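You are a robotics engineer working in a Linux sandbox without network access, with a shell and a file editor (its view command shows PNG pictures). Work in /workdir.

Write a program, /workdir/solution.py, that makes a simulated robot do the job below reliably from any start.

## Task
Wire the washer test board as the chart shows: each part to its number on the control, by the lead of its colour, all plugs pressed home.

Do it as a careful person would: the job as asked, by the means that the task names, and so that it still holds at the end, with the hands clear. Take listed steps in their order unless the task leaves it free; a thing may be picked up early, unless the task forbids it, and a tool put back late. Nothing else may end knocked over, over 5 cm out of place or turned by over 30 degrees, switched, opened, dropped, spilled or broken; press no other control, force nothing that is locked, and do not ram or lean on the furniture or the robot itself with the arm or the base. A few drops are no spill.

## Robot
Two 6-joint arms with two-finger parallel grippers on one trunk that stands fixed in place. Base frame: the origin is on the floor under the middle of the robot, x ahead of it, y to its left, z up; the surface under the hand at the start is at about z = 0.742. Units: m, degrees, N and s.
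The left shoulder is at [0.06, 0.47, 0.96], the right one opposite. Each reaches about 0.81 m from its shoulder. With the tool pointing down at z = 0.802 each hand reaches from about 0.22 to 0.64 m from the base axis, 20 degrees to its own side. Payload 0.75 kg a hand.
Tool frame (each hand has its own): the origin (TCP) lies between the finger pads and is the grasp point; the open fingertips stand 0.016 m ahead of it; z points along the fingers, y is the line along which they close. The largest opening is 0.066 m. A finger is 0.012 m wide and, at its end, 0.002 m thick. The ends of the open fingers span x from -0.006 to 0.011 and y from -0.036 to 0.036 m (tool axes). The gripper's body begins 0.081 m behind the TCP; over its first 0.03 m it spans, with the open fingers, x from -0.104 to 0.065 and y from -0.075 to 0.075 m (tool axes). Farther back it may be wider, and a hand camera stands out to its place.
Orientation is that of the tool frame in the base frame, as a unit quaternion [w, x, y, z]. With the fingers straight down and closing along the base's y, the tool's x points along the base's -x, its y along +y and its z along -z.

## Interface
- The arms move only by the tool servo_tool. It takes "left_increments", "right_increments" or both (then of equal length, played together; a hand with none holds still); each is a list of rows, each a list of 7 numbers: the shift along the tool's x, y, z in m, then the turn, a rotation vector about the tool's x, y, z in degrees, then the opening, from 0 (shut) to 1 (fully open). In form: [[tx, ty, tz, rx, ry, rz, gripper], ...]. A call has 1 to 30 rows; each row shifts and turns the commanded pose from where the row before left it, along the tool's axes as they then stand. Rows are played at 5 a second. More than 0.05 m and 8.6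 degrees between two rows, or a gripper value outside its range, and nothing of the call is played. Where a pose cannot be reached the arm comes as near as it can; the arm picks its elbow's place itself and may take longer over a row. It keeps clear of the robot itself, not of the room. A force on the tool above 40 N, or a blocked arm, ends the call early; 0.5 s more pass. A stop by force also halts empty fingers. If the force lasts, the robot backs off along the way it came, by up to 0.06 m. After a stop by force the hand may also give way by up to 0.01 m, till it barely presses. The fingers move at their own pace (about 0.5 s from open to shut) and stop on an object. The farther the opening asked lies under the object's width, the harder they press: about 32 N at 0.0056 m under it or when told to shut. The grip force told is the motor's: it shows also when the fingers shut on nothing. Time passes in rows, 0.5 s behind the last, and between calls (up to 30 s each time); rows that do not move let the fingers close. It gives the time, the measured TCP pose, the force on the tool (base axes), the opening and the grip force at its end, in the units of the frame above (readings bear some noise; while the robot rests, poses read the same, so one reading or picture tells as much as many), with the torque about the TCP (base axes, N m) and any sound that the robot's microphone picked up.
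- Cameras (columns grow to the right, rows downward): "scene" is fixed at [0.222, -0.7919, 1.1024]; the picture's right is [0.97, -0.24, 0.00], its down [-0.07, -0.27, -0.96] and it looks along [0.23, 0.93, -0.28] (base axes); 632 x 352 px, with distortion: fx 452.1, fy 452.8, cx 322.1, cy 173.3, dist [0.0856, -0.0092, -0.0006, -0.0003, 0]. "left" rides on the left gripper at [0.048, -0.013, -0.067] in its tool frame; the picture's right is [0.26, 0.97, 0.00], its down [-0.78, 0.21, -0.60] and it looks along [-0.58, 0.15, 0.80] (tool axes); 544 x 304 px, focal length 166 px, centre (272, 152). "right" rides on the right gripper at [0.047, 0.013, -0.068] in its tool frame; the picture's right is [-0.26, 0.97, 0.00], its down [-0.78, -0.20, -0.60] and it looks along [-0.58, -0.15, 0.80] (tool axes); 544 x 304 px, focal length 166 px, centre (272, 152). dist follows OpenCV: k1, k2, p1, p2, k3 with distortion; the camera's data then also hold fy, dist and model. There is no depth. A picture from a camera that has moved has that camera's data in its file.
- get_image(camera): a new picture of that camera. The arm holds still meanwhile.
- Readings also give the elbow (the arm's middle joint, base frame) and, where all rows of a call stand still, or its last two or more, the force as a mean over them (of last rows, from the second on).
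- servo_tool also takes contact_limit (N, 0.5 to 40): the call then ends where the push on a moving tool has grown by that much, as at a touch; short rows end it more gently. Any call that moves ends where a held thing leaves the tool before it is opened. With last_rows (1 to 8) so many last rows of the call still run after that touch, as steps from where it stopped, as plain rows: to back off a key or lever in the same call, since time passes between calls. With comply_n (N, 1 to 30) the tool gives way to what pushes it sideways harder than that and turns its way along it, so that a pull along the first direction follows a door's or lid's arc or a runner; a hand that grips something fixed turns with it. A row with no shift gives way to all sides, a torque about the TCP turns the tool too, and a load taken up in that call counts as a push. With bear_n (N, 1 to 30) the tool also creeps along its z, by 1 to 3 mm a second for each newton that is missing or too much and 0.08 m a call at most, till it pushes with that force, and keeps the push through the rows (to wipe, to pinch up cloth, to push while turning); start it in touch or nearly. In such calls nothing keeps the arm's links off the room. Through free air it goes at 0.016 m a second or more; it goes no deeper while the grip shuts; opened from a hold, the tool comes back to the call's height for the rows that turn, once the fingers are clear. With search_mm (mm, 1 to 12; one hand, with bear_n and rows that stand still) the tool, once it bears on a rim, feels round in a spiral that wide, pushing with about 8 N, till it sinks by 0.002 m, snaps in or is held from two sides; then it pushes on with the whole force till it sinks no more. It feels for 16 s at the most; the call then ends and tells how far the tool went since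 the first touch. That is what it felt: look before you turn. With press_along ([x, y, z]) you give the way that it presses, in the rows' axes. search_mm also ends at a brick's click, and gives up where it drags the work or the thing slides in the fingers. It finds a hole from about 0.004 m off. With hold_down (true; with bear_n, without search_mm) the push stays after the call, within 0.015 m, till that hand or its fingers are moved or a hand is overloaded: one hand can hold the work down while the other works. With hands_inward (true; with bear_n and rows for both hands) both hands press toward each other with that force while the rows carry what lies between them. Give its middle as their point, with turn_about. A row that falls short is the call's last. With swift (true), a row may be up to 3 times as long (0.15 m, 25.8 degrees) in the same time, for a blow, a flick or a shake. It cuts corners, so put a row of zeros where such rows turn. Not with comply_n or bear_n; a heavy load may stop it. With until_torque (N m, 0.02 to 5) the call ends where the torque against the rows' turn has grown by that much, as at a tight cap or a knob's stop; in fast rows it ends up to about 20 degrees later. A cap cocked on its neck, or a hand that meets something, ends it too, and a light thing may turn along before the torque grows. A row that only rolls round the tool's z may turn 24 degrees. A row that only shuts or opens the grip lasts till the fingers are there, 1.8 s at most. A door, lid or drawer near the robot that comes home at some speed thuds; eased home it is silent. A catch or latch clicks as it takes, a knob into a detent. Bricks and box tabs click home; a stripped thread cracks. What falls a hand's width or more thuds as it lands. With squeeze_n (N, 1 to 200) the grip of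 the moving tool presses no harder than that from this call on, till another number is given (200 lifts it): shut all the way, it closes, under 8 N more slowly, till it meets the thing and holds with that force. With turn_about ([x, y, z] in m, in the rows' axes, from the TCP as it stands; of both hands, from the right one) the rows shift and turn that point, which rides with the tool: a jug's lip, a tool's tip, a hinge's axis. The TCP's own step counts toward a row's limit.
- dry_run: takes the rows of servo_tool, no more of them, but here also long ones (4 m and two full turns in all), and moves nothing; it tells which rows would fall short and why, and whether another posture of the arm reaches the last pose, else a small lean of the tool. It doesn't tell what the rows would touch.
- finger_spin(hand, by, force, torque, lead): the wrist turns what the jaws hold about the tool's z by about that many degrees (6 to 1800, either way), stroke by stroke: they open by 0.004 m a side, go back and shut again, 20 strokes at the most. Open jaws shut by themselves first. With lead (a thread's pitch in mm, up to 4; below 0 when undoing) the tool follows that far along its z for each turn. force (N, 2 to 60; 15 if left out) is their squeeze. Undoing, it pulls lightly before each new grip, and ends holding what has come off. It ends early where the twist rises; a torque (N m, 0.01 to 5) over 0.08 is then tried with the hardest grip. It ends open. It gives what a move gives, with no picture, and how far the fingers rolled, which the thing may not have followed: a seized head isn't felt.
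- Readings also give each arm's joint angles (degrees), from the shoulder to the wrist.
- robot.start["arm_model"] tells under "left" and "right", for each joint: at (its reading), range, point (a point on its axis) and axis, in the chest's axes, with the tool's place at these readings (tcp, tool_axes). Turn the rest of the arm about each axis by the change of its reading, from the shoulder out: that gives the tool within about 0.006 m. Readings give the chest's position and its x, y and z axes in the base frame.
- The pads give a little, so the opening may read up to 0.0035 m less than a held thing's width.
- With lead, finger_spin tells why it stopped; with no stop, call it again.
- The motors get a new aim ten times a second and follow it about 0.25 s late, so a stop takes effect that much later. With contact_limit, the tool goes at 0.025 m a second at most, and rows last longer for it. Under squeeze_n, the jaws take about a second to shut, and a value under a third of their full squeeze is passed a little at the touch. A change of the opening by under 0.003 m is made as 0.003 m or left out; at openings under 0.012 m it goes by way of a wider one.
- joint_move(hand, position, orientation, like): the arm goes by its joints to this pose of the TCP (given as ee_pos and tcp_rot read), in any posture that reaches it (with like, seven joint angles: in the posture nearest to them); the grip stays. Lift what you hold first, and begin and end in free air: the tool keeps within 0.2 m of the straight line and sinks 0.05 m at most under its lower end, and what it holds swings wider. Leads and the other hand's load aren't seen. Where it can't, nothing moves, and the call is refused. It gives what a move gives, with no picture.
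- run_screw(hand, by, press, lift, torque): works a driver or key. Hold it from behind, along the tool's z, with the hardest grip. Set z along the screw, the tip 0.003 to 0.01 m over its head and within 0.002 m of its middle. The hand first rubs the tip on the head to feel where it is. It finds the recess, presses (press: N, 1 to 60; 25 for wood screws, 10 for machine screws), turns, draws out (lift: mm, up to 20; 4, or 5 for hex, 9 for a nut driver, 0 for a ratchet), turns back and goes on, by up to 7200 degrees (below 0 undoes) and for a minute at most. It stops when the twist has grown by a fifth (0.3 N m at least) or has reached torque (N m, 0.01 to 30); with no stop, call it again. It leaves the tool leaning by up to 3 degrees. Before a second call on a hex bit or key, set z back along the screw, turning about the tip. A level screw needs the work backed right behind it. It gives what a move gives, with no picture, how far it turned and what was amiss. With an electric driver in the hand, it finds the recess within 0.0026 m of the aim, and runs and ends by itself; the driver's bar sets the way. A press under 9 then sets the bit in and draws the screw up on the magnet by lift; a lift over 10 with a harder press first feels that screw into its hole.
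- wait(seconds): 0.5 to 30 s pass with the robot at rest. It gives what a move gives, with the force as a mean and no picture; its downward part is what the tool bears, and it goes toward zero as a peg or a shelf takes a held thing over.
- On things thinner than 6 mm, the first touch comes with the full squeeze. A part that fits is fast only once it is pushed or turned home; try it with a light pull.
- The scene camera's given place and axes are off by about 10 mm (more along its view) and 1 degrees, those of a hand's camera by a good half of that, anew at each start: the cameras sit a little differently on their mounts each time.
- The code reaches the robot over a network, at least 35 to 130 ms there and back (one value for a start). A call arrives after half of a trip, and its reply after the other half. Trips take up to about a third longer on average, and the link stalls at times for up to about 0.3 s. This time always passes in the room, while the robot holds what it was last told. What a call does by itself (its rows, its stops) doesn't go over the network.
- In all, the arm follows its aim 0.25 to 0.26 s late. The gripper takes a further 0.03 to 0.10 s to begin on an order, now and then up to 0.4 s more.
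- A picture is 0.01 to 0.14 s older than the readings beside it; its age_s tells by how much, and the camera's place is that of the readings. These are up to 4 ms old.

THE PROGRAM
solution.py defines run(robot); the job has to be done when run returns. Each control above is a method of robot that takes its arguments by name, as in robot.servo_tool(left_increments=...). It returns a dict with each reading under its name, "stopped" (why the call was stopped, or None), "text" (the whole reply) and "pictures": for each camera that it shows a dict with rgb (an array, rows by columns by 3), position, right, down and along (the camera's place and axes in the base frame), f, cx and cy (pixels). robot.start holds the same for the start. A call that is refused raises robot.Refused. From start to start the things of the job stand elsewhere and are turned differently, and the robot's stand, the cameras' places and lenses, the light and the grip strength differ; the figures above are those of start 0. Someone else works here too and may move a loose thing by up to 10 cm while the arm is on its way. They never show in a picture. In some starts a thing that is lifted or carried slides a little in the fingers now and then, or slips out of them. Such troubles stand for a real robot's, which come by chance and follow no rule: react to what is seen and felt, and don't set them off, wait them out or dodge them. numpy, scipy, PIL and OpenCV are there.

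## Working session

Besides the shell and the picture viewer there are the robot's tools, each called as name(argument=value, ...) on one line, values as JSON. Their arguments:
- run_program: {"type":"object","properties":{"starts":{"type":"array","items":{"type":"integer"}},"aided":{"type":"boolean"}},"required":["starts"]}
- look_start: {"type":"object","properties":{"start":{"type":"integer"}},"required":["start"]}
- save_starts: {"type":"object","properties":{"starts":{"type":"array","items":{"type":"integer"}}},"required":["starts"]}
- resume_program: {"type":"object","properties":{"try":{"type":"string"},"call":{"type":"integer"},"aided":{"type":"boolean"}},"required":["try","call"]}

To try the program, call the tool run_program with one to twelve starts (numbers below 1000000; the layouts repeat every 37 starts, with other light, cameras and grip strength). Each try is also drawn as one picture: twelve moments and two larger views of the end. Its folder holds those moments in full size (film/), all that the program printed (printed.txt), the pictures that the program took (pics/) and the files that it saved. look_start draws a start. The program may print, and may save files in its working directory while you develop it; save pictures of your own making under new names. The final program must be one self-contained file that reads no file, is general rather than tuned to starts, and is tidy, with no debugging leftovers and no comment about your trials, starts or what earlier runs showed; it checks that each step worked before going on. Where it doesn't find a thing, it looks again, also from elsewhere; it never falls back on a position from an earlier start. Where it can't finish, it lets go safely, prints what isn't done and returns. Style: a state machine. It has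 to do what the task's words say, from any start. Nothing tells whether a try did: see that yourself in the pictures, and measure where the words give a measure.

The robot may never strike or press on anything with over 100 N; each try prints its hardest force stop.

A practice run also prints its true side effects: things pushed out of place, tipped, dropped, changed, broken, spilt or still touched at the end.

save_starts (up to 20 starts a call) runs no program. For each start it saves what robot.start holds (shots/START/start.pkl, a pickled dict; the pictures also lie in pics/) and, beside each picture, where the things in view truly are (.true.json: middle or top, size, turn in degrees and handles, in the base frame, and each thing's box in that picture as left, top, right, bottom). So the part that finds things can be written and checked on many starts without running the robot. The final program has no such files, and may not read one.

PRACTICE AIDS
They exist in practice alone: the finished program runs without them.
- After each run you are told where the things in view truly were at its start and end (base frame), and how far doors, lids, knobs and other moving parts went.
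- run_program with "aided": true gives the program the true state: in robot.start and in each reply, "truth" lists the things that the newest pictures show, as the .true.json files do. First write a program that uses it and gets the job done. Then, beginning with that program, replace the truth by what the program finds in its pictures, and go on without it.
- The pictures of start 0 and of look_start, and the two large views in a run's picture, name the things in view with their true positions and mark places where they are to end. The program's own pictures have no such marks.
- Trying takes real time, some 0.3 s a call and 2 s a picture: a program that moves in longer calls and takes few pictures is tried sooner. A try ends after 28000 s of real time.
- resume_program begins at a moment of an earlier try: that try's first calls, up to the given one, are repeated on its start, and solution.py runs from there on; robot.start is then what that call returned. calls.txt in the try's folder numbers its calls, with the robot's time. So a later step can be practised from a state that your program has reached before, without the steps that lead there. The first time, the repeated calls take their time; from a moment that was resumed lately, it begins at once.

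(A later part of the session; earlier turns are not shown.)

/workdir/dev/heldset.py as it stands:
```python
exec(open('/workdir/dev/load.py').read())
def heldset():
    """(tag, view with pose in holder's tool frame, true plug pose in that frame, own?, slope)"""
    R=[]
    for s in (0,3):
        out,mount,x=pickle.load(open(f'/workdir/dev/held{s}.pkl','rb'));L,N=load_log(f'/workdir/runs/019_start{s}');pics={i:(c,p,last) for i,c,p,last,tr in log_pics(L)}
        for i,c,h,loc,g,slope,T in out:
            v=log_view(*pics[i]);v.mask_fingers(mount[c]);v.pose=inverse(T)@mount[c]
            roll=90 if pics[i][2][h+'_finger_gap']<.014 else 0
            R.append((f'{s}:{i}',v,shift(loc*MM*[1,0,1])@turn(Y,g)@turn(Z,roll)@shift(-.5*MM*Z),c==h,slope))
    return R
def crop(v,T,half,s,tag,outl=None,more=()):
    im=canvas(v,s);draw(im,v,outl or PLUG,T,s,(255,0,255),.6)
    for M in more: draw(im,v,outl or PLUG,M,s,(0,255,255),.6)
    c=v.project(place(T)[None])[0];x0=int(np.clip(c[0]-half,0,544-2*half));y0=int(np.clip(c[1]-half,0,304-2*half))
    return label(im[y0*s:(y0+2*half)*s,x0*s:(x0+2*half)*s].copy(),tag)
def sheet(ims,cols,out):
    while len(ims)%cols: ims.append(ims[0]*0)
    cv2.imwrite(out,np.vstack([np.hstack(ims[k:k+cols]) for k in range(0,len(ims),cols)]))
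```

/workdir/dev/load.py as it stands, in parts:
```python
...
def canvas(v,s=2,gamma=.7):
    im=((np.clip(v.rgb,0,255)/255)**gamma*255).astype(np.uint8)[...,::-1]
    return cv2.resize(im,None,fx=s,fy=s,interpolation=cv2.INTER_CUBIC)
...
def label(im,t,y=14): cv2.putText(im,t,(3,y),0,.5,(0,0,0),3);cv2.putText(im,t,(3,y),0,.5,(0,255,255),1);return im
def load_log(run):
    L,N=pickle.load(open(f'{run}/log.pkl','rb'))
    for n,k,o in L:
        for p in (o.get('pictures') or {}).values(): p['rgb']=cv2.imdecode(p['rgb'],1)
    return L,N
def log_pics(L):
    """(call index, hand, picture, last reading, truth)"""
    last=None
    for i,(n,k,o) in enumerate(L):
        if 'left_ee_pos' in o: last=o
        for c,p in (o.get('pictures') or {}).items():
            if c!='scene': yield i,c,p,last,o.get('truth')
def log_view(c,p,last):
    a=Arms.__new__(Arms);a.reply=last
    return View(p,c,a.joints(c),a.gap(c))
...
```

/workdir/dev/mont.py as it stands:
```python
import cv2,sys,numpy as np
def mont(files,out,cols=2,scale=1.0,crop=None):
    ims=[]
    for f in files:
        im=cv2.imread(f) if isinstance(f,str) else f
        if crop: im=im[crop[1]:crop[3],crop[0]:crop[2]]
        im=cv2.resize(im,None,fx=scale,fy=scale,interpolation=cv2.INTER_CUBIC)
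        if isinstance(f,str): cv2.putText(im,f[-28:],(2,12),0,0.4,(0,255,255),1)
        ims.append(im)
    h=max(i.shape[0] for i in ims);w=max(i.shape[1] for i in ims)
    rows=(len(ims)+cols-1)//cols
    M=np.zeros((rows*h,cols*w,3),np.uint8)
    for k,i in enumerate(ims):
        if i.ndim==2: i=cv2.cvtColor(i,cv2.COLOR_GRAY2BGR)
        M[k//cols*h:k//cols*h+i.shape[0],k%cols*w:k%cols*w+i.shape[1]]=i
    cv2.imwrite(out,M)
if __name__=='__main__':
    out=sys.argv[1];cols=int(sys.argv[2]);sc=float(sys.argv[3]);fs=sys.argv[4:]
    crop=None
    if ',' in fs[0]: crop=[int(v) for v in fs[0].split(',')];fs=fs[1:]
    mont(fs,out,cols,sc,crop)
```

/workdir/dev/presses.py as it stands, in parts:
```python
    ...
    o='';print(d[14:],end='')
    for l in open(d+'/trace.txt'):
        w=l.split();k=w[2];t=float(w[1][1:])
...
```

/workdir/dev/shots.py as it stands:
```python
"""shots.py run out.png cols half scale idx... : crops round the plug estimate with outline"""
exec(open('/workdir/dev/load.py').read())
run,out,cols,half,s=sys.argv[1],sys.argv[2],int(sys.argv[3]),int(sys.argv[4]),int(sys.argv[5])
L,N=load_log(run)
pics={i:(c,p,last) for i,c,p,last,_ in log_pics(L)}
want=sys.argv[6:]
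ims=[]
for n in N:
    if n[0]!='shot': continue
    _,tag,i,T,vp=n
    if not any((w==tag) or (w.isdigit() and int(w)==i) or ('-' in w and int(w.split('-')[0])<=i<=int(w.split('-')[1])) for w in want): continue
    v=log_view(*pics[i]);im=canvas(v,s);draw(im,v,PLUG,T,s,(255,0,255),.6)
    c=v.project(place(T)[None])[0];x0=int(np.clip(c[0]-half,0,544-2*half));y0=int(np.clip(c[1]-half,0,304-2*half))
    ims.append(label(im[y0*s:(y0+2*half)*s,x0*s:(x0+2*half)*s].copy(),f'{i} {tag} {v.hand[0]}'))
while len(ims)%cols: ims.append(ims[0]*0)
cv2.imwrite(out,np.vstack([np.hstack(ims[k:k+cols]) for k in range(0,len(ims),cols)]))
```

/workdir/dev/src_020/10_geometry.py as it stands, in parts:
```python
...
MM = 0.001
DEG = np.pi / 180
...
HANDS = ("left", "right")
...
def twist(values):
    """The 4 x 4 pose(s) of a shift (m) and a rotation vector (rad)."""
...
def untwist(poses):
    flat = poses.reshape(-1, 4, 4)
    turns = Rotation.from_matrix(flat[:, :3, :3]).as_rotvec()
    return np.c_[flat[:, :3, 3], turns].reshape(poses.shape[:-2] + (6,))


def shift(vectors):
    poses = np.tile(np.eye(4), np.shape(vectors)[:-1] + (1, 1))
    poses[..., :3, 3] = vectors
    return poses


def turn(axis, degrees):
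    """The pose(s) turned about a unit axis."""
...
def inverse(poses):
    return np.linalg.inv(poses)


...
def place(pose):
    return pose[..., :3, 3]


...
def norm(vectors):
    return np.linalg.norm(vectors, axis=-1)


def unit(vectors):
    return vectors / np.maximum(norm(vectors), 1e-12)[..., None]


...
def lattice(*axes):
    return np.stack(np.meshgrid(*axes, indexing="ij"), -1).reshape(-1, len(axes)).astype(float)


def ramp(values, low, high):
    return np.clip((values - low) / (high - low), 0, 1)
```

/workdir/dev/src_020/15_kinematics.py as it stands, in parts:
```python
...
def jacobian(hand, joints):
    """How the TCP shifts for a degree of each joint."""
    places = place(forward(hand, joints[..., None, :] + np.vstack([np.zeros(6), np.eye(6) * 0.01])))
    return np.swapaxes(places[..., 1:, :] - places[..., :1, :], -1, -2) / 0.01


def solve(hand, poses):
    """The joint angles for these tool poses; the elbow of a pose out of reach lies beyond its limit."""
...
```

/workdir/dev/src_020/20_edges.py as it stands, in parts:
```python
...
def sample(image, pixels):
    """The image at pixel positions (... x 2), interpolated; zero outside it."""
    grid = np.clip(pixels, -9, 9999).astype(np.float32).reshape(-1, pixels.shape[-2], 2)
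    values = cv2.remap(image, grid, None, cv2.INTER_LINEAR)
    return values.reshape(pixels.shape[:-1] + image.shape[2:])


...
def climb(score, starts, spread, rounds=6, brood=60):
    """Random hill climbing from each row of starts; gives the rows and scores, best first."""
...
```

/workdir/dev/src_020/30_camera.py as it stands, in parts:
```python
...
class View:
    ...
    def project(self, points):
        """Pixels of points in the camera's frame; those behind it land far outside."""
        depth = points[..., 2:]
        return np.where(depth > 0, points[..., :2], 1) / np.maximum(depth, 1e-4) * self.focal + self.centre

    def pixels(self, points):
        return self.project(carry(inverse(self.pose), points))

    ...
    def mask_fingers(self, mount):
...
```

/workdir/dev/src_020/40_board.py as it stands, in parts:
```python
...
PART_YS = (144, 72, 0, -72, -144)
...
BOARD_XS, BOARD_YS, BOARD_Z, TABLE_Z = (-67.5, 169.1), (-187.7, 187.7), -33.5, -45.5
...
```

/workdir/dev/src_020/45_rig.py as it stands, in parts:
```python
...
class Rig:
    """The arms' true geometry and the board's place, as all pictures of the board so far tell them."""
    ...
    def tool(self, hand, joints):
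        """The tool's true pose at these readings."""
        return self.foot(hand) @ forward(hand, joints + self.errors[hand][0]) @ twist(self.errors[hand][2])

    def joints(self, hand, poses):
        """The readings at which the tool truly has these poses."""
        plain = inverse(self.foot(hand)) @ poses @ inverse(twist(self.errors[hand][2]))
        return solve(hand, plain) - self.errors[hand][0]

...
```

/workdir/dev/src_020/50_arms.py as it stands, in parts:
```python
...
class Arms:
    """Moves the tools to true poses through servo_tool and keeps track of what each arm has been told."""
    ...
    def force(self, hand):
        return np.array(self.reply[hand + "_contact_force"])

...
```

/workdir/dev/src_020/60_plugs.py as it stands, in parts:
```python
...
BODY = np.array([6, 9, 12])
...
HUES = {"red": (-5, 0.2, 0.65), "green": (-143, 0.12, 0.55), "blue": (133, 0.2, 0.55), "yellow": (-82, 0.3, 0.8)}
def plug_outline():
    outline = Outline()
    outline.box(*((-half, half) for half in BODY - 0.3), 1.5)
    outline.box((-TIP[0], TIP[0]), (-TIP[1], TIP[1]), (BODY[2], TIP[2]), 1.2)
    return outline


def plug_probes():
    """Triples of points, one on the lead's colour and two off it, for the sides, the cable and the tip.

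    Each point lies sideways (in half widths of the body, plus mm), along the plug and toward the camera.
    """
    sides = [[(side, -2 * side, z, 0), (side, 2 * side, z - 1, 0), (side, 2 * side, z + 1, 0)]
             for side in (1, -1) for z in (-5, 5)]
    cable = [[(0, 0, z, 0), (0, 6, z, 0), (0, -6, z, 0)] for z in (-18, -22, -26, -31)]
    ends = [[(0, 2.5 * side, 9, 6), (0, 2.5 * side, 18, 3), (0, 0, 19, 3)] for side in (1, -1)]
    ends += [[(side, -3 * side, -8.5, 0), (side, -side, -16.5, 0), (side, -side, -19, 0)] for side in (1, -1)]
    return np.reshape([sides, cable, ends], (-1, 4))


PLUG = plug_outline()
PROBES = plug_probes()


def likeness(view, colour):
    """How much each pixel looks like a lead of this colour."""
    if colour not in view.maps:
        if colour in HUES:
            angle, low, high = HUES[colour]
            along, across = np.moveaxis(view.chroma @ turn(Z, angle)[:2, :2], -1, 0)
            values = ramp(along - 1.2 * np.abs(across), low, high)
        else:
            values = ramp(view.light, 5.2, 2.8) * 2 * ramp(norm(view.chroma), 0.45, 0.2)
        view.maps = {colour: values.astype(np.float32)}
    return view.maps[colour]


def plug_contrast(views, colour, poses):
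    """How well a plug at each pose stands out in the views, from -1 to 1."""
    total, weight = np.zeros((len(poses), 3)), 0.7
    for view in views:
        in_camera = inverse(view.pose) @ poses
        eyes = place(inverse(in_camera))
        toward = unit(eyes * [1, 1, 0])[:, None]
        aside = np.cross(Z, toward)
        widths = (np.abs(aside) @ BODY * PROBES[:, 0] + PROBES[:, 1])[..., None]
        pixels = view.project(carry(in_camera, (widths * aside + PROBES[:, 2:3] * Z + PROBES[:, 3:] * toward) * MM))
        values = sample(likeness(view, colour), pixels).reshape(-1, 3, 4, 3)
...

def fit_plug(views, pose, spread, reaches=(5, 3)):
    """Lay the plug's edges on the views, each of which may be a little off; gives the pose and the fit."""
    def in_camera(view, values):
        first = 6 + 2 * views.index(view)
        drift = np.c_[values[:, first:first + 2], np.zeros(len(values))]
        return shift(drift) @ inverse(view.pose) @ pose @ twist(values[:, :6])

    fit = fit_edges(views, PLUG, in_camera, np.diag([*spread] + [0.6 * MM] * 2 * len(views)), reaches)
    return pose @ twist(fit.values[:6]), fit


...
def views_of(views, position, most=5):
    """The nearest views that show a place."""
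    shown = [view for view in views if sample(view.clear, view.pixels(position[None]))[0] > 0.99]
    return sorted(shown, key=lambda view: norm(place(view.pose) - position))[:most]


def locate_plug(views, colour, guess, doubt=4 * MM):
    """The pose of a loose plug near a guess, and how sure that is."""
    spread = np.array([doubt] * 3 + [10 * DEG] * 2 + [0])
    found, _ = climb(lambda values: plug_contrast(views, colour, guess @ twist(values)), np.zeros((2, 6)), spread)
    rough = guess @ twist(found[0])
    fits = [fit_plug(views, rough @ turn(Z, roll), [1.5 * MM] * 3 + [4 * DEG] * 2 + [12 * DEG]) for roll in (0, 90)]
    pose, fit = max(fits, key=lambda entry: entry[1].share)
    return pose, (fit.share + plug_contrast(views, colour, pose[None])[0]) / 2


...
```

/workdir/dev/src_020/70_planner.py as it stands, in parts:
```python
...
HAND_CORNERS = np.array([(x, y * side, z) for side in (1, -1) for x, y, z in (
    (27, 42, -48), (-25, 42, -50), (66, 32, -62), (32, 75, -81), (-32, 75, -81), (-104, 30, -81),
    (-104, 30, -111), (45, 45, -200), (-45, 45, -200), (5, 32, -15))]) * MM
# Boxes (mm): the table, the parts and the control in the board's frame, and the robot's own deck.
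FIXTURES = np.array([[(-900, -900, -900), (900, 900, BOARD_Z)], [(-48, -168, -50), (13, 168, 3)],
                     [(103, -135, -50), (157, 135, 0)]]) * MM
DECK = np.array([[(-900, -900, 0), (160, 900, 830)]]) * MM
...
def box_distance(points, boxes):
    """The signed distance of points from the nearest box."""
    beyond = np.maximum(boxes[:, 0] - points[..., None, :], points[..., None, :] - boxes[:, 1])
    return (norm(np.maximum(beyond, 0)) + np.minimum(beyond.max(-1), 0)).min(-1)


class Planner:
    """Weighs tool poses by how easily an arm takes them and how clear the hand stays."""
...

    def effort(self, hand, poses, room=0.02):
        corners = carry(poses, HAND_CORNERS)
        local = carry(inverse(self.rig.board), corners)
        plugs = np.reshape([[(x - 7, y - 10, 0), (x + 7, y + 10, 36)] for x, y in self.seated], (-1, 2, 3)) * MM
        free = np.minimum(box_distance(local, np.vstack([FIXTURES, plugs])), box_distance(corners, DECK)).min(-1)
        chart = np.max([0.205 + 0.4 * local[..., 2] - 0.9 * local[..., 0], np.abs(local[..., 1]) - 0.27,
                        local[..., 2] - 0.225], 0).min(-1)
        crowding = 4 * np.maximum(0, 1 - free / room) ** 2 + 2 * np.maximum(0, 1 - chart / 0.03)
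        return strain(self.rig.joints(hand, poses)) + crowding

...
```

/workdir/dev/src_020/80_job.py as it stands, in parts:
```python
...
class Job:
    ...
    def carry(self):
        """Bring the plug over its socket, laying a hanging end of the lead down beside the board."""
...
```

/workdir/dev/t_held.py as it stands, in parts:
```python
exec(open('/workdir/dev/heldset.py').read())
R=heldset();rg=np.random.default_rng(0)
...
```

```bash
cd /workdir && python3 - <<'EOF'
exec(open('/workdir/dev/load.py').read())
K=np.array([43,265,227,78,37,10.4])
for s in (0,1,3,4,19):
    L,N=pickle.load(open(f'/workdir/runs/020_start{s}/log.pkl','rb'));c=0
    for i,(n,k,o) in enumerate(L):
        if k.get('bear_n')==30 and c<4:
            c+=1;h='left' if 'left_increments' in k else 'right';a=Arms.__new__(Arms);a.reply=o;q=a.joints(h)
            J=jacobian(h,q)/DEG;C=J/K@J.T;F=np.linalg.solve(C,Z);d=C@Z
            print(s,i,h[0],q.round(0),'read',a.force(h),'model',(F/F[2]*a.force(h)[2]).round(1),'delta mm/25N',(d*25/MM).round(1),'soft',np.linalg.eigvalsh(C).round(4)/MM)
EOF
```

```text
0 87 l [ 64.  47.  69. -36.  55.  86.] read [-12.4  18.   22.6] model [-8.8 11.1 22.6] delta mm/25N [ 12.  -17.   43.9] soft [0.7 2.4 8.3]
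0 98 l [ 65.  47.  72. -45.  53.  95.] read [-13.5  18.3  23.2] model [-9.5 11.6 23.2] delta mm/25N [ 11.6 -15.8  44.1] soft [0.7 2.3 8.4]
0 206 r [ 51.  57.  54. -35.  46.  65.] read [-6.5 -4.8 18.5] model [-13.2 -11.9  18.5] delta mm/25N [17.2 21.2 59. ] soft [ 0.5  3.  10.5]
0 216 r [ 51.  57.  53. -36.  48.  68.] read [-9.1 -8.2 14.1] model [-9.8 -8.8 14.1] delta mm/25N [17.  20.4 58.3] soft [ 0.5  2.9 10.5]
1 87 r [ 56.  46.  77. -50.  38.  86.] read [-17.7 -17.1  22.9] model [-14.4 -13.9  22.9] delta mm/25N [13.9 19.  47.8] soft [0.5 2.5 9.1]
1 149 r [ 45.  60.  56. -57.  34.  78.] read [-22.8 -17.   19.5] model [-20.6 -14.7  19.5] delta mm/25N [16.9 19.1 64. ] soft [ 0.3  3.  11.8]
1 252 r [ 45.  63.  51. -54.  37.  75.] read [-6.4 -6.2 11.2] model [-11.5  -8.2  11.2] delta mm/25N [17.5 19.7 65.3] soft [ 0.3  3.1 11.9]
1 398 l [ 43.  29. 105. -38.  31.  84.] read [-12.    7.3  31.9] model [-17.1  10.6  31.9] delta mm/25N [ 16.  -15.4  30.8] soft [0.4 2.1 5.9]
3 365 r [ 61.  34. 100. -49.  39.  96.] read [-14.1 -15.   27.6] model [-12.1 -12.2  27.6] delta mm/25N [11.5 14.8 32.6] soft [0.5 2.  6.5]
4 334 r [ 63.  13. 135. -67.  30. 117.] read [ 1.2 -0.9  0.6] model [-0.3 -0.2  0.6] delta mm/25N [10.9  8.2 18.7] soft [0.3 1.4 4. ]
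19 200 l [ 50.  16. 126. -48.  27.  93.] read [-2.4  1.   5.2] model [-2.4  1.6  5.2] delta mm/25N [ 11.7 -12.8  21.2] soft [0.3 1.7 4.4]
19 344 l [ 39.  33.  93. -26.  34.  60.] read [-16.8  10.7  29.9] model [-18.2  11.4  29.9] delta mm/25N [ 19.2 -17.4  39.2] soft [0.5 2.5 6.9]
19 468 l [ 51.  44.  79. -42.  41.  82.] read [-15.4  12.6  24.3] model [-14.8  12.5  24.3] delta mm/25N [ 15.3 -18.1  45.9] soft [0.5 2.5 8.6]
```

```bash
cd /workdir && cat > dev/tr.py <<'EOF'
"""tr.py run a b : trace lines with true plug places (board frame) of the colour in work"""
import sys,pickle,numpy as np
run,a,b='/workdir/runs/'+sys.argv[1],int(sys.argv[2]),int(sys.argv[3])
L,N=pickle.load(open(run+'/log.pkl','rb'));B=np.linalg.inv(pickle.loads([n for n in N if n[0]=='state'][-1][3])['rig']['board'])
for l in open(run+'/trace.txt'):
    w=l.split();i=int(w[0])
    if w[2] in('=====','seen'): c=w[3]
    if a<=i<=b and w[2] not in('board','survey'):
        t=''
        if w[2]=='seen':
            P={tuple(t['centre']):t for j in (i,i-2) for t in L[j][2].get('truth') or [] if t['name']==c+' plug'}
            t=' TRUE '+' '.join('%s t%d'%((B@np.r_[k,1]*1000)[:3].round().astype(int),t.get('tilt',0)) for k,t in P.items())
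        print(l.strip()[:150].replace('; the commanded pose','')+t)
EOF
python3 dev/tr.py 020_start3 368 410; python3 dev/tr.py 020_start35 309 420;  python3 dev/tr.py 020_start1 860 882
python3 dev/shots.py runs/020_start3 view/a1.png 4 53 3 374 380 382 403; python3 dev/shots.py runs/020_start35 view/a2.png 4 53 3 331 337 339 400 410 416 422 436;  python3 dev/mont.py view/a.png 1 1 view/a1.png view/a2.png
```

```text
368 t582 ===== black (134.7, 0) left
372 t587 seen black [40 -199 -32 44] [39 -210 -11.5 35] [6.8 -129 -13.1 34] [10.0 -114 -28 39] [3.5 -145 4.8 48] TRUE [   1 -140   13] t0 [  43 -198  -32] t78
374 t589 pick right 0.252 1.06 [3.4 -141 1.4] [55 -15.1 -2.5] [-4.3 -97 -3.7]
374 t589 ===== black (134.7, 0) left
378 t592 seen black [41 -202 -33 62] [-74 -157 -18.3 24] [-72 -142 -29 17.0] [108 -134 16.7 34] [-74 -23 -31 39] TRUE [   1 -140   13] t0 [  43 -198  -32] t78
380 t594 pick right 0.461 2.53 [41 -201 -30] [53 -21 -8.8] [-7.9 -90 -7.9]
382 t596 pick right 0.457 2.74 [39 -204 -28] [-35 -45 -3.1] [-79 -72 -69]
386 t603 shut right 10.8 [-6.8 0.3 15.0] 97.7
388 t604 held right 0.682 80.8 [-9.1 21] 87.6 moved [-2.2 6.2] -10.1
388 t604 no handover
391 t613 ===== black (134.7, 0) left
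395 t617 seen black [58 -224 -36 49] [6.3 -130 -12.9 40] [-21 -161 -27 38] [4.1 -142 0.3 37] [-19.2 -149 -40 43] TRUE [   1 -140   13] t0 [  60 -219  -35] t84
397 t619 pick right 0.322 0.262 [58 -220 -37] [-4.4 -55 15.8] [-80 -80 -62]
397 t619 ===== black (134.7, 0) left
401 t623 seen black [7.5 -122 -37 44] [59 -224 -39 28] [11.0 -102 -1.1 56] [15.8 -76 -30 56] [4.8 -140 -7.6 57] TRUE [   1 -140   13] t0 [  60 -219  -35] t84
403 t625 pick right 0.568 0.159 [4.0 -143 -1.7] [54 -6.2 17.7] [-0.0 -105 0.0]
405 t626 pick right 0.498 0.155 [3.6 -144 -2.3] [53 -7.5 19.1] [0.0 -105 -0.0]
309 t487 ===== black (0, -144) right
313 t491 seen black [-8.9 340 -36 16.0] [4.4 280 -40 44] [5.0 330 -27 41] [-26 331 13.8 18.1] [-41 101 -9.1 30] TRUE [  0 258 -40] t90 [ 45 256 -40] t90
317 t494 seen black [-3.9 346 -44 -5.3] [-42 295 -42 35] [88 215 -10.5 34] [5.6 278 -44 37] [-20 100 -13.1 35] TRUE [  0 258 -40] t90 [ 45 256 -40] t90
321 t498 seen black [8.1 268 -4.9 41] [17.5 288 -7.5 35] [45 284 -19.8 16.2] [42 332 17.9 6.2] [2.5 281 -35 21] TRUE [  0 258 -40] t90 [ 45 256 -40] t90
325 t501 seen black [-61 137 10.3 45] [-57 148 -26 18.1] [-55 144 -9.3 32] [-43 136 -31 39] [-51 164 -42 19.2] TRUE [  0 258 -40] t90 [ 45 256 -40] t90
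329 t505 seen black [-34 49 -43 41] [-39 40 -9.3 28] [179 6.5 -27 36] [-33 70 -34 52] [-55 -57 -42 32] TRUE [  0 258 -40] t90 [ 45 256 -40] t90
331 t511 pick left 0.231 9.25 [-36 69 -33] [51 -25 5.1] [-25 -95 -22]
331 t511 ===== black (0, -144) right
335 t517 seen black [-46 136 -27 34] [-42 139 -41 21] [-21 -96 9.7 33] [-51 149 -14.3 49] [-66 142 11.0 45] TRUE [  0 258 -40] t90 [ 45 256 -40] t90
337 t520 pick left 0.411 1.41 [-48 154 -22] [-5.0 -57 0.8] [-86 -94 -50]
339 t522 pick left 0.372 0.55 [-51 155 -21] [-5.9 -56 8.2] [-81 -88 -54]
339 t522 ===== black (0, -144) right
343 t526 seen black [50 259 -46 72] [76 107 16.7 33] [-2.8 258 -30 56] [-11.4 261 -11.7 17.5] [81 198 -21 19.6] TRUE [  0 258 -40] t90 [ 45 256 -40] t90
345 t528 pick left 0.514 0.583 [2.3 259 -39] [57 -6.7 -5.4] [-133 5.8 116]
347 t530 pick left 0.464 0.544 [2.4 258 -34] [56 -7.8 -8.3] [-135 -0.0 119]
351 t534 shut left 17 [13.5 0.4 13.6] -97.7
353 t536 held left 0.654 72.5 [11.9 18.7] -104 moved [-1.6 5.2] -5.87
353 t536 meet 1.79 [-83 80 455] [-0.1 -1.0 0.2] 0.0614 [28 6.9 80 79 74 -5.6] [74 21 75 -109 49 18.8]
357 t547 held left right 0.706 145 [12.2 19.4] -106 moved [0.2 0.6] -2.85
361 t551 shut right 17 [6.3 -1.3 15.0] 27.5
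365 t554 held left right 0.663 126 [6.0 15.6] 27.4 moved [-0.3 0.6] -0.179
370 t569 held right 0.642 71 [5.5 16.3] 29.7 moved [-0.5 0.7] 2.35
373 t571 hover [0.1 -0.1 -4.8 -0.1 -0.3 0.1] [47 30 99 -36 36 75]
374 t572 pressed 8 False [-0.1 0.1 2.5 -0.2 -0.6 0.1] [-5.4 -4.1 12.0]
375 t578 STOP stopped in row 4 (right hand): it sank and bears again, or is held from two sides is now the measured one
375 t578 pressed 25 search_mm True [-1.4 0.4 9.6 -0.6 -1.7 0.1] [0.7 -1.9 -3.4]
377 t580 ===== black (134.7, 0) left
381 t585 seen black [3.9 -141 2.5 39] [8.1 -190 -42 41] [-35 -168 -9.7 46] [-13.7 -204 -28 38] [22 -201 -33 42] TRUE [  -5 -143   12] t1 [   1 -193  -29] t44
385 t588 seen black [6.7 -193 -28 46] [-13.9 -197 -42 42] [8.3 -127 -7.0 30] [5.6 -143 2.8 41] [-26 -151 -38 42] TRUE [  -5 -143   12] t1 [   1 -193  -29] t44
389 t592 seen black [26 -198 -40 8.2] [-13.5 -202 -36 26] [17.2 -202 -10.1 27] [-0.2 -179 0.5 23] [-25 -155 -33 31] TRUE [  -5 -143   12] t1 [   1 -193  -29] t44
393 t596 seen black [-57 42 9.4 44] [-25 43 -14.2 27] [-8.9 -185 -8.3 42] [7.8 -194 -34 44] [-5.2 -187 -14.1 42] TRUE [  -5 -143   12] t1 [   1 -193  -29] t44
397 t599 seen black [-43 16.1 9.2 47] [108 -115 7.4 25] [26 -90 -3.7 -4.0] [24 -6.4 -39 10.3] [22 -79 -24 15.7] TRUE [  -5 -143   12] t1 [   1 -193  -29] t44
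400 t607 pick left 0.244 0.593 [-46 15.9 6.0] [2.0 -55 16.1] [-73 -67 -73]
400 t607 ===== black (134.7, 0) left
404 t611 seen black [-47 54 -26 33] [-42 60 -8.7 29] [-58 62 10.2 35] [-62 125 11.5 44] [-46 -104 9.6 43] TRUE [  -5 -143   12] t1 [   1 -193  -29] t44
408 t614 seen black [-65 134 11.5 50] [-41 134 -38 40] [-56 138 -2.6 39] [-51 163 -39 12.4] [-53 129 -29 36] TRUE [  -5 -143   12] t1 [   1 -193  -29] t44
410 t616 pick left 0.321 0.208 [-67 134 17.9] [-7.8 -56 7.1] [-69 -69 -69]
410 t616 ===== black (134.7, 0) left
414 t619 seen black [-42 200 -40 28] [84 83 7.3 45] [-51 128 -38 52] [-60 244 8.1 26] [-31 -140 -27 28] TRUE [  -5 -143   12] t1 [   1 -193  -29] t44
416 t622 pick left 0.22 5.65 [-53 128 -36] [-1.0 -57 -1.4] [-77 -54 -88]
416 t622 ===== black (134.7, 0) left
420 t625 seen black [73 70 10.2 48] [59 195 -5.0 7.2] [-44 198 -22 11.4] [-52 128 -35 46] [66 196 -16.5 8.2] TRUE [  -5 -143   12] t1 [   1 -193  -29] t44
860 t1442 ===== black (134.7, 0) left
864 t1447 seen black [20 -204 -37 37] [19.6 -205 -29 45] [2.1 -140 7.0 54] [18.4 -210 -12.8 33] [-17.9 -129 -24 27] TRUE [  18 -204  -33] t79 [   2 -146   13] t0
868 t1450 seen black [1.3 -141 9.1 44] [12.7 -208 -16.5 36] [-160 -248 1.4 38] [21 -202 -29 16.6] [-33 -159 -25 32] TRUE [  18 -204  -33] t79 [   2 -146   13] t0
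872 t1454 seen black [30 -198 -42 51] [31 -204 -30 30] [35 -210 -17.1 44] [207 -249 5.5 34] [36 -196 -31 40] TRUE [  18 -204  -33] t79 [   2 -146   13] t0
874 t1456 pick right 0.542 2.46 [31 -200 -36] [-1.5 -56 11.8] [-83 69 72]
876 t1458 pick right 0.526 1.21 [30 -201 -35] [-4.7 -52 23] [-88 74 68]
880 t1462 shut right 0 [12.9 0.1 17.3] -105
882 t1465 ===== black (134.7, 0) left
```

View /workdir/view/a.png

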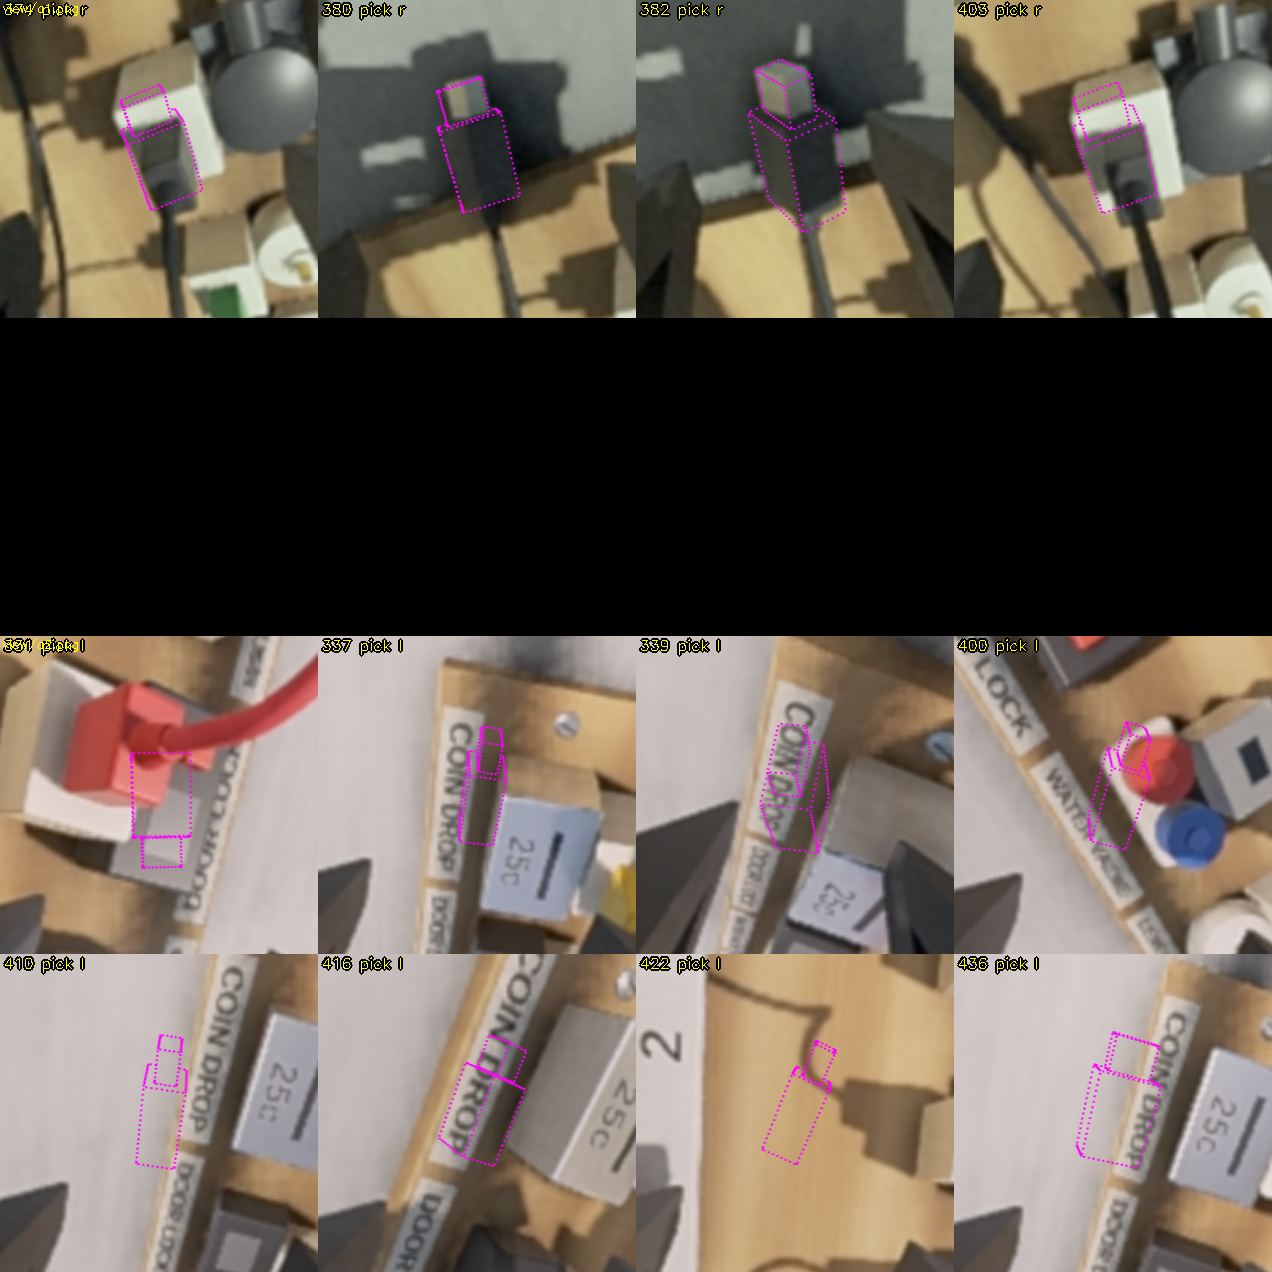

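```bash
cd /workdir && cat > dev/findset.py <<'EOF'
exec(open('/workdir/dev/heldset.py').read())
def findset(run,colours=None):
    """episodes: (tag, colour, rig, seated, views, true loose plugs [(centre in calibrated frame, truth)])"""
    L,N=load_log('/workdir/runs/'+run);pics={i:(c,p,last,tr) for i,c,p,last,tr in log_pics(L)}
    S=[(n[1],n[2],n[3]) for n in N if n[0]=='state'];out=[];cur=None
    last=pickle.loads(S[-1][2]);Bl=last['rig']['board']
    # offset truth->calibrated from seated plugs
    T={tuple(t['centre']) for i in list(pics)[-25:] for t in pics[i][3] or [] if 'plug' in t['name'] and t.get('tilt',0)<3}
    A=[];Bq=[]
    for so in last['job']['seated']:
        p=carry(Bl,np.array([[*so,11.5]])*MM)[0];d=[t for t in T if norm(np.array(t)-p)<.015]
        if d: A.append(np.mean(d,0));Bq.append(p)
    F=np.eye(4)
    if A:
        A=np.array(A);Bq=np.array(Bq);c0=shift(A.mean(0))
        f=least_squares(lambda x:np.r_[(carry(c0@twist(x)@inverse(c0),A)-Bq).ravel()/MM,x[3:]*100],np.zeros(6));F=c0@twist(f.x)@inverse(c0)
    for (name,i0,blob),(_,i1,_) in zip(S,S[1:]):
        if name not in('find','pick','choose','examine'): cur=None;continue
        if name=='choose': continue
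        d=pickle.loads(blob);rig=Rig();vars(rig).update(d['rig']);col=d['job']['colour']
        if colours and col not in colours: continue
        if cur is None or cur[1]!=col: cur=[f'{run[:3]}_{run[9:]}:{i0}',col,rig,set(d['job']['seated']),[],{}];out.append(cur)
        for i in range(i0+1,i1+1):
            k=L[i][1]
            if any(k.get(h+'_increments',[[1]*7])[0][6]==0 for h in HANDS) or L[i][2].get('stopped'): cur=None;break
            if i in pics:
                c,p,la,tr=pics[i];v=log_view(c,p,la);v.mask_fingers(rig.mount[c]);v.pose=rig.tool(c,v.joints)@rig.mount[c];v.i=i;v.state=name;cur[4].append(v)
                for t in tr or []:
                    if t['name']==col+' plug' and t.get('tilt',0)>8:
                        q=carry(F,np.array([t['centre']]))[0]
                        if all(norm(q-o[0])>.004 for o in cur[5].values()): cur[5][len(cur[5])]=(q,t)
    return [(*e[:5],list(e[5].values())) for e in out if e[4]]
def patch(v,q,mm=35,size=128):
    c=v.pixels(q[None])[0];r=mm*MM*v.focal/carry(inverse(v.pose),q[None])[0,2]
    M=np.array([[2*r/size,0,c[0]-r],[0,2*r/size,c[1]-r]])
    return cv2.warpAffine(canvas(v,1),M,(size,size),flags=cv2.WARP_INVERSE_MAP|cv2.INTER_CUBIC),lambda px:(px-c+r)*size/2/r
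EOF
python3 - <<'EOF'
exec(open('/workdir/dev/findset.py').read())
ims=[]
for s in (1,3,4,19,35):
    for tag,col,rig,seated,V,T in findset(f'020_start{s}',['black']):
        print(tag,len(V),[(carry(inverse(rig.board),q[None])[0]/MM).round() for q,t in T])
        if tag in('020_1:807','020_19:371','020_3:418','020_1:882','020_1:942','020_3:391'): continue
        q=T[0][0];W=[v for v in V if sample(v.clear,v.pixels(q[None]))[0]>.99];W=W[:2]+views_of(W[2:],q,3)
        ims+=[label(patch(v,q)[0],f'{s}:{v.i}') for v in W]+[np.zeros((128,128,3),np.uint8)]*(5-len(W))
sheet(ims,10,'/workdir/view/a.png')
EOF
```

```text
020_1:791 4 [array([ 19., 291., -42.]), array([ 81., 289., -42.])]
020_1:807 4 [array([ 19., 291., -42.]), array([ 72., 279., -42.])]
020_1:860 8 [array([  18., -202.,  -37.])]
020_1:882 27 [array([  22., -206.,  -38.])]
020_1:942 6 [array([  23., -209.,  -38.])]
020_3:325 4 [array([ 19., 265., -40.]), array([ 52., 300., -40.])]
020_3:368 7 [array([  42., -202.,  -35.])]
020_3:391 7 [array([  58., -223.,  -38.])]
020_3:418 6 [array([  58., -223.,  -38.])]
020_4:299 4 [array([  2., 264., -42.]), array([ 47., 247., -42.])]
020_4:336 10 [array([  -8., -217.,  -37.])]
020_19:355 4 [array([ 51., 256., -39.]), array([ 86., 288., -39.])]
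020_19:371 4 [array([ 51., 256., -39.]), array([ 93., 288., -39.])]
020_19:407 11 [array([  16., -195.,  -31.])]
020_35:309 19 [array([  2., 259., -39.]), array([ 47., 257., -39.])]
020_35:377 39 [array([   6., -192.,  -37.])]
```

View /workdir/view/a.png

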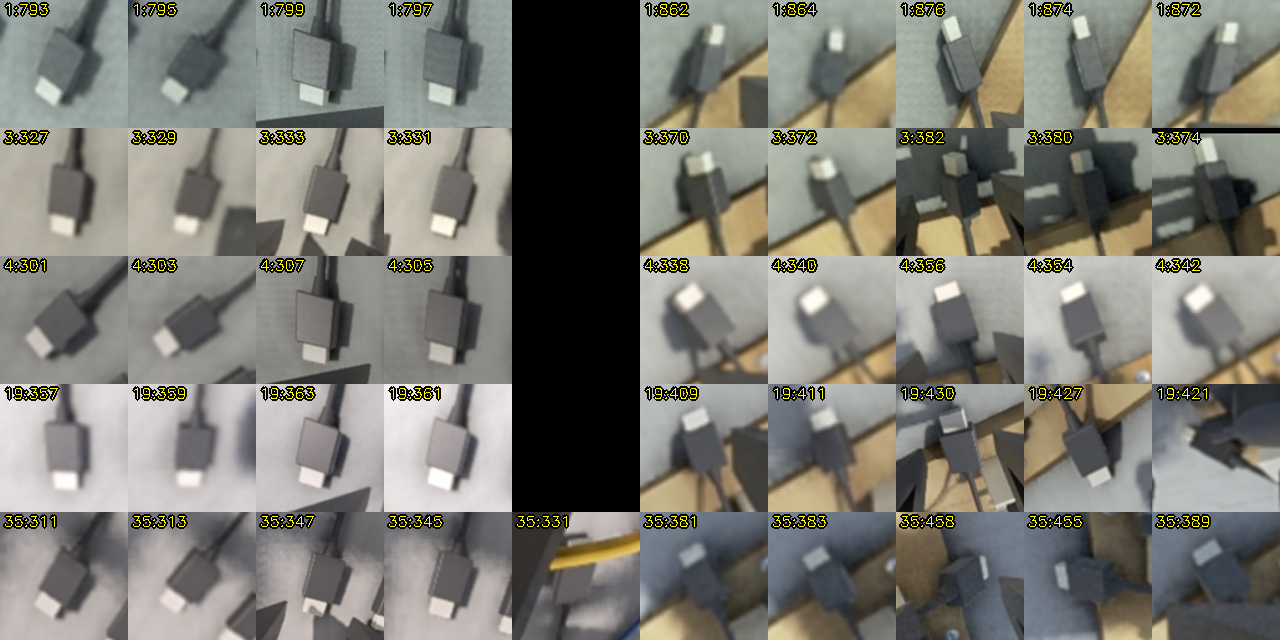

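```bash
cd /workdir && python3 - <<'EOF'
p='src/60_plugs.py';s=open(p).read()
a=s.index("def plug_probes(");b=s.index("def fit_plug(")
s=s[:a]+'''def plug_probes():
    """Pairs of points on and around a plug: sideways (in its half widths, plus mm), along it, toward the eye."""
    body, beside = ([(1, step, z, 0) for z in (-7, 0, 7)] for step in (-2.5, 2.5))
    tip, around = [(0.25, 0, 17.5, 2)], [(0.6, 3.5, 19, 0), (0, 3, 26.5, 0), (1, 0, -18, 0)]
    cable, verge = ([(0, step, z, 0) for z in (-19, -24, -29, -34)] for step in (0, 5.5))
    return np.array(body + beside + tip + around + cable + verge)[:, None] * [[1, 1, 1, 1], [-1, -1, 1, 1]]


PLUG = plug_outline()
PROBES = plug_probes().reshape(-1, 4)


def likeness(view, colour):
    """For each pixel: how much it looks like this colour's lead, and a tint that speaks against that."""
    if colour not in view.maps:
        if colour in HUES:
            angle, low, high = HUES[colour]
            along, across = np.moveaxis(view.chroma @ turn(Z, angle)[:2, :2], -1, 0)
            layers = ramp(along - 1.2 * np.abs(across), low, high), np.zeros_like(along)
        else:
            layers = 5.5 - view.light, ramp(norm(view.chroma), 0.2, 0.5)
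        view.maps = {colour: np.dstack(layers).astype(np.float32)}
    return view.maps[colour]


def plug_contrast(views, colour, poses):
    """How well a plug at each pose stands out in the views, up to 1: by its tip, sides, ends and cable."""
    total, weight = np.zeros((5, len(poses))), 0.1
    for view in views:
        in_camera = inverse(view.pose) @ poses
        eyes = place(inverse(in_camera))
        toward = unit(eyes * [1, 1, 0])[:, None]
        aside = np.cross(Z, toward)
        widths = (np.abs(aside) @ BODY * PROBES[:, 0] + PROBES[:, 1])[..., None]
        pixels = view.project(carry(in_camera, (widths * aside + PROBES[:, 2:3] * Z + PROBES[:, 3:] * toward) * MM))
        values, tint = sample(likeness(view, colour), pixels).T.reshape(2, -1, 2, len(poses))
        body, beside, (tip,), (by_tip, ahead, behind), cable, verge = np.split(values, [3, 6, 7, 10, 14])
        cues = np.tanh(2.5 * np.array([body.min((0, 1)) - tip.max(0), *((body - beside).mean(0) + by_tip - tip),
                                       (body[0] - behind + ahead - tip).mean(0)]))
        cues = np.vstack([cues, np.tanh(5 * (cable - verge).min(1)).mean(0)]) - tint[[0, 1, 2, 6]].mean((0, 1))
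        weights = ramp(sample(view.clear, pixels).mean(1), 0.8, 1)
        weights *= np.minimum(1, 0.2 * norm(eyes[:, :2]) / norm(eyes) ** 2) ** 2
        total, weight = total + weights * cues, weight + weights
    return (total / weight).mean(0) - (total / weight).std(0) / 2


'''+s[b:]
a=s.index("def locate_plug(")
s=s[:a]+'''def locate_plug(views, colour, guess):
    """The pose of a loose plug near a guess, and how sure that is."""
    spread = np.array([2 * MM] * 3 + [8 * DEG] * 2 + [0])
    found, _ = climb(lambda values: plug_contrast(views, colour, guess @ twist(values)), np.zeros((2, 6)), spread)
    poses, fits = zip(*(fit_plug(views, rough @ turn(Z, roll), [2 * MM] * 3 + [7 * DEG] * 2 + [14 * DEG], (6, 4, 3))
                        for rough in (guess, guess @ twist(found[0])) for roll in (0, 45, 90, 135)))
    sureness = 0.7 * np.array([fit.share for fit in fits]) + 0.3 * plug_contrast(views, colour, np.array(poses))
    return poses[sureness.argmax()], sureness.max()


def plug_guesses(views, colour, board, free, most):
    """Likely poses of loose plugs in free places, from blobs in the views laid onto level planes."""
    xs, ys = np.arange(-170, 330, 3), np.arange(-480, 480, 3)
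    blobs = {1: [], -1: []}
    for level in (9, 20, 34, 52):
        points = carry(board, lattice(xs, ys, [TABLE_Z + level]) * MM).reshape(len(xs), len(ys), 3)
        total, weight = 0, 0
        for view in views:
            pixels, sight = view.pixels(points), place(view.pose) - points
            weights = sample(view.clear, pixels) * (0.2 * sight[..., 2] / (sight ** 2).sum(-1)) ** 2
            total, weight = total + weights[..., None] * sample(likeness(view, colour), pixels), weight + weights
        spot, ground = (cv2.GaussianBlur(total, (0, 0), size) / (cv2.GaussianBlur(weight, (0, 0), size) + 1e-6)[..., None]
                        for size in (1, 4))
        for sign, found in blobs.items():
            strength = sign * (spot - ground)[..., 0] * (1 - spot[..., 1]) * ramp(weight, 0.05, 0.4)
            peaks = (strength == cv2.dilate(strength, np.ones((3, 3)))) & (strength > 0.04)
            found.append(np.c_[points[peaks], strength[peaks]])
    turns = (turn(Z, np.arange(0, 360, 15))[:, None] @ turn(Y, (-90, -125))).reshape(-1, 4, 4)
    starts = []
    for sign, along in ((1, -4), (1, 4), (-1, 17)):
        found = np.vstack(blobs[sign])
        found = found[np.argsort(-found[:, 3] * free(found[:, :3]))[:120]]
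        starts.extend(shift(found[:, None, :3]) @ turns @ shift(-along * MM * Z))
    if not starts:
        return []

    def score(poses):
        return plug_contrast(views, colour, poses) * free(place(poses))

    scores = score(np.concatenate(starts)).reshape(len(starts), -1)
    best = [starts[index][scores[index].argmax()] for index in np.argsort(-scores.max(1))]
    found, scores = climb(lambda values: score(twist(values)), untwist(np.array(spaced(best, 7 * MM)[:24])),
                          np.array([2.5 * MM] * 3 + [12 * DEG] * 3), brood=40)
    return spaced(twist(found[scores > 0.2]), 14 * MM)[:most] if scores[0] > 0.2 else []


def spaced(poses, distance):
    """The poses without those that lie this near to an earlier one."""
    kept = []
    for pose in poses:
        if not kept or norm(place(np.array(kept)) - place(pose)).min() > distance:
            kept.append(pose)
    return kept
'''
open(p,'w').write(s)
p='src/70_planner.py';s=open(p).read()
s=s.replace('''    def effort(self, hand, poses, room=0.02):
        corners = carry(poses, HAND_CORNERS)
        local = carry(inverse(self.rig.board), corners)
        plugs = np.reshape([[(x - 7, y - 10, 0), (x + 7, y + 10, 36)] for x, y in self.seated], (-1, 2, 3)) * MM
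        free = np.minimum(box_distance(local, np.vstack([FIXTURES, plugs])), box_distance(corners, DECK)).min(-1)
''','''    def clearance(self, points):
        """The signed distance of points from the table, the board with all that is on it, and the deck."""
        plugs = np.reshape([[(x - 9, y - 12, 0), (x + 9, y + 12, 36)] for x, y in self.seated], (-1, 2, 3)) * MM
        local = carry(inverse(self.rig.board), points)
        return np.minimum(box_distance(local, np.vstack([FIXTURES, plugs])), box_distance(points, DECK))

    def free(self, points):
        return ramp(self.clearance(points), -5 * MM, MM)

    def effort(self, hand, poses, room=0.02):
        corners = carry(poses, HAND_CORNERS)
        local, free = carry(inverse(self.rig.board), corners), self.clearance(corners).min(-1)
''')
s=s.replace('''# Boxes (mm): the table, the parts and the control in the board's frame, and the robot's own deck.
FIXTURES = np.array([[(-900, -900, -900), (900, 900, BOARD_Z)], [(-48, -168, -50), (13, 168, 3)],
                     [(103, -135, -50), (157, 135, 0)]]) * MM''','''# Boxes (mm): the table, the board, the control and the parts in the board's frame; the robot's own deck.
FIXTURES = np.array([[(-900, -900, -900), (900, 900, TABLE_Z)], list(zip(BOARD_XS, BOARD_YS, (-90, BOARD_Z))),
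                     [(103, -135, -90), (157, 135, 0)],
                     *([(-13, y - 15, -90), (13, y + 15, 0)] for y in PART_YS),
                     *([(-46, y - 22, -90), (-13, y + 22, 0)] for y in PART_YS)]) * MM''')
open(p,'w').write(s)
EOF
cat > dev/t_find.py <<'EOF'
exec(open('/workdir/dev/findset.py').read())
cols=sys.argv[1].split(',') if sys.argv[1]!='all' else None
for run in sys.argv[2:]:
    for tag,col,rig,seated,V,T in findset(run,cols):
        class A: pass
        a=A();a.rig=rig;pl=Planner(a,seated);o=f'{tag} {col[:3]} t{[t.get("tilt") for _,t in T]}'
        if not T: continue
        for W in (V[:2],views_of(V,T[0][0],4)):
            t0=time.time();G=plug_guesses(W,col,rig.board,pl.free,4);t1=time.time();o+=' ||'
            for g in G:
                U=views_of(W,place(g));P,sc=locate_plug(U,col,g);k=np.argmin([norm(place(P)-q) for q,_ in T]);d=norm(place(P)-T[k][0])/MM
                c=plug_contrast(U,col,P[None])[0];sh=(sc-.3*c)/.7
                o+=(' *%d/%d(%.0fmm %+.0f)'%(sh*100,c*100,d,np.arccos(-P[2,2])/DEG-T[k][1].get('tilt')) if d<12 else ' %d/%d'%(sh*100,c*100))
        print(o,'%.1f %.1f'%(t1-t0,time.time()-t1),flush=True)
EOF
time python3 dev/t_find.py black 020_start{1,3,4,19,35}
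```

```text
020_1:791 bla t[90, 90] || *69/84(5mm -1) 30/84 38/89 38/36 || 24/89 *66/88(4mm -6) 40/33 54/19 0.5 0.9
020_1:807 bla t[90, 90] || *77/70(1mm +6) 47/87 36/89 56/85 || *71/85(4mm +1) 29/88 21/79 38/88 0.4 1.2
020_1:860 bla t[79] || 44/53 62/54 47/51 37/49 || 35/51 21/52 40/42 17/19 0.5 1.1
020_1:882 bla t[82] || 39/47 46/32 60/36 57/23 || 35/58 42/64 *61/70(4mm -1) 25/57 0.5 1.3
020_1:942 bla t[83] || *69/35(1mm +3) 43/25 58/61 57/49 || *69/44(2mm -2) 62/34 57/49 38/42 0.5 0.9
020_3:325 bla t[90, 90] || *69/73(2mm +10) 30/88 34/71 41/25 || *67/94(2mm +0) *49/79(7mm -24) 36/14 42/58 0.5 1.2
020_3:368 bla t[78] || *76/84(3mm -6) 43/56 39/64 55/54 || 44/67 *69/74(3mm -0) 50/82 30/62 0.5 0.8
020_3:391 bla t[84] || 53/63 35/61 22/47 41/51 || 42/55 40/44 36/66 *25/44(11mm -20) 0.5 0.9
020_3:418 bla t[84] || 71/82 68/80 44/79 24/56 || 42/36 35/71 17/70 37/35 0.5 0.5
020_4:299 bla t[90, 90] || 32/88 27/36 12/71 48/54 || *68/75(5mm -5) 16/55 17/46 21/59 0.5 1.1
020_4:336 bla t[66] || 52/41 39/57 57/23 *64/57(4mm +10) || 23/82 *68/79(4mm +1) 34/45 33/40 0.5 1.0
020_19:355 bla t[90, 90] || *67/70(2mm -0) 47/12 38/34 28/39 || *72/91(2mm -2) *73/82(0mm -1) 41/68 29/27 0.5 1.2
020_19:371 bla t[90, 90] || 33/64 *64/84(7mm -2) *64/84(8mm +4) 17/32 || *72/93(2mm -2) 15/89 *45/52(9mm -30) 59/94 0.5 1.5
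020_19:407 bla t[53] || 56/82 55/74 42/49 *72/64(3mm -2) || *71/70(1mm +1) 18/-4 49/45 47/56 0.5 0.9
020_35:309 bla t[90, 90] || *75/83(2mm +1) *71/79(3mm -0) 49/14 34/5 || *79/91(1mm -1) 38/47 43/52 16/34 0.5 1.1
020_35:377 bla t[44] || 40/76 29/62 39/48 54/34 || 24/31 23/33 26/25 19/49 0.5 0.8
real	0m43.789s
user	0m43.431s
sys	0m0.384s
```

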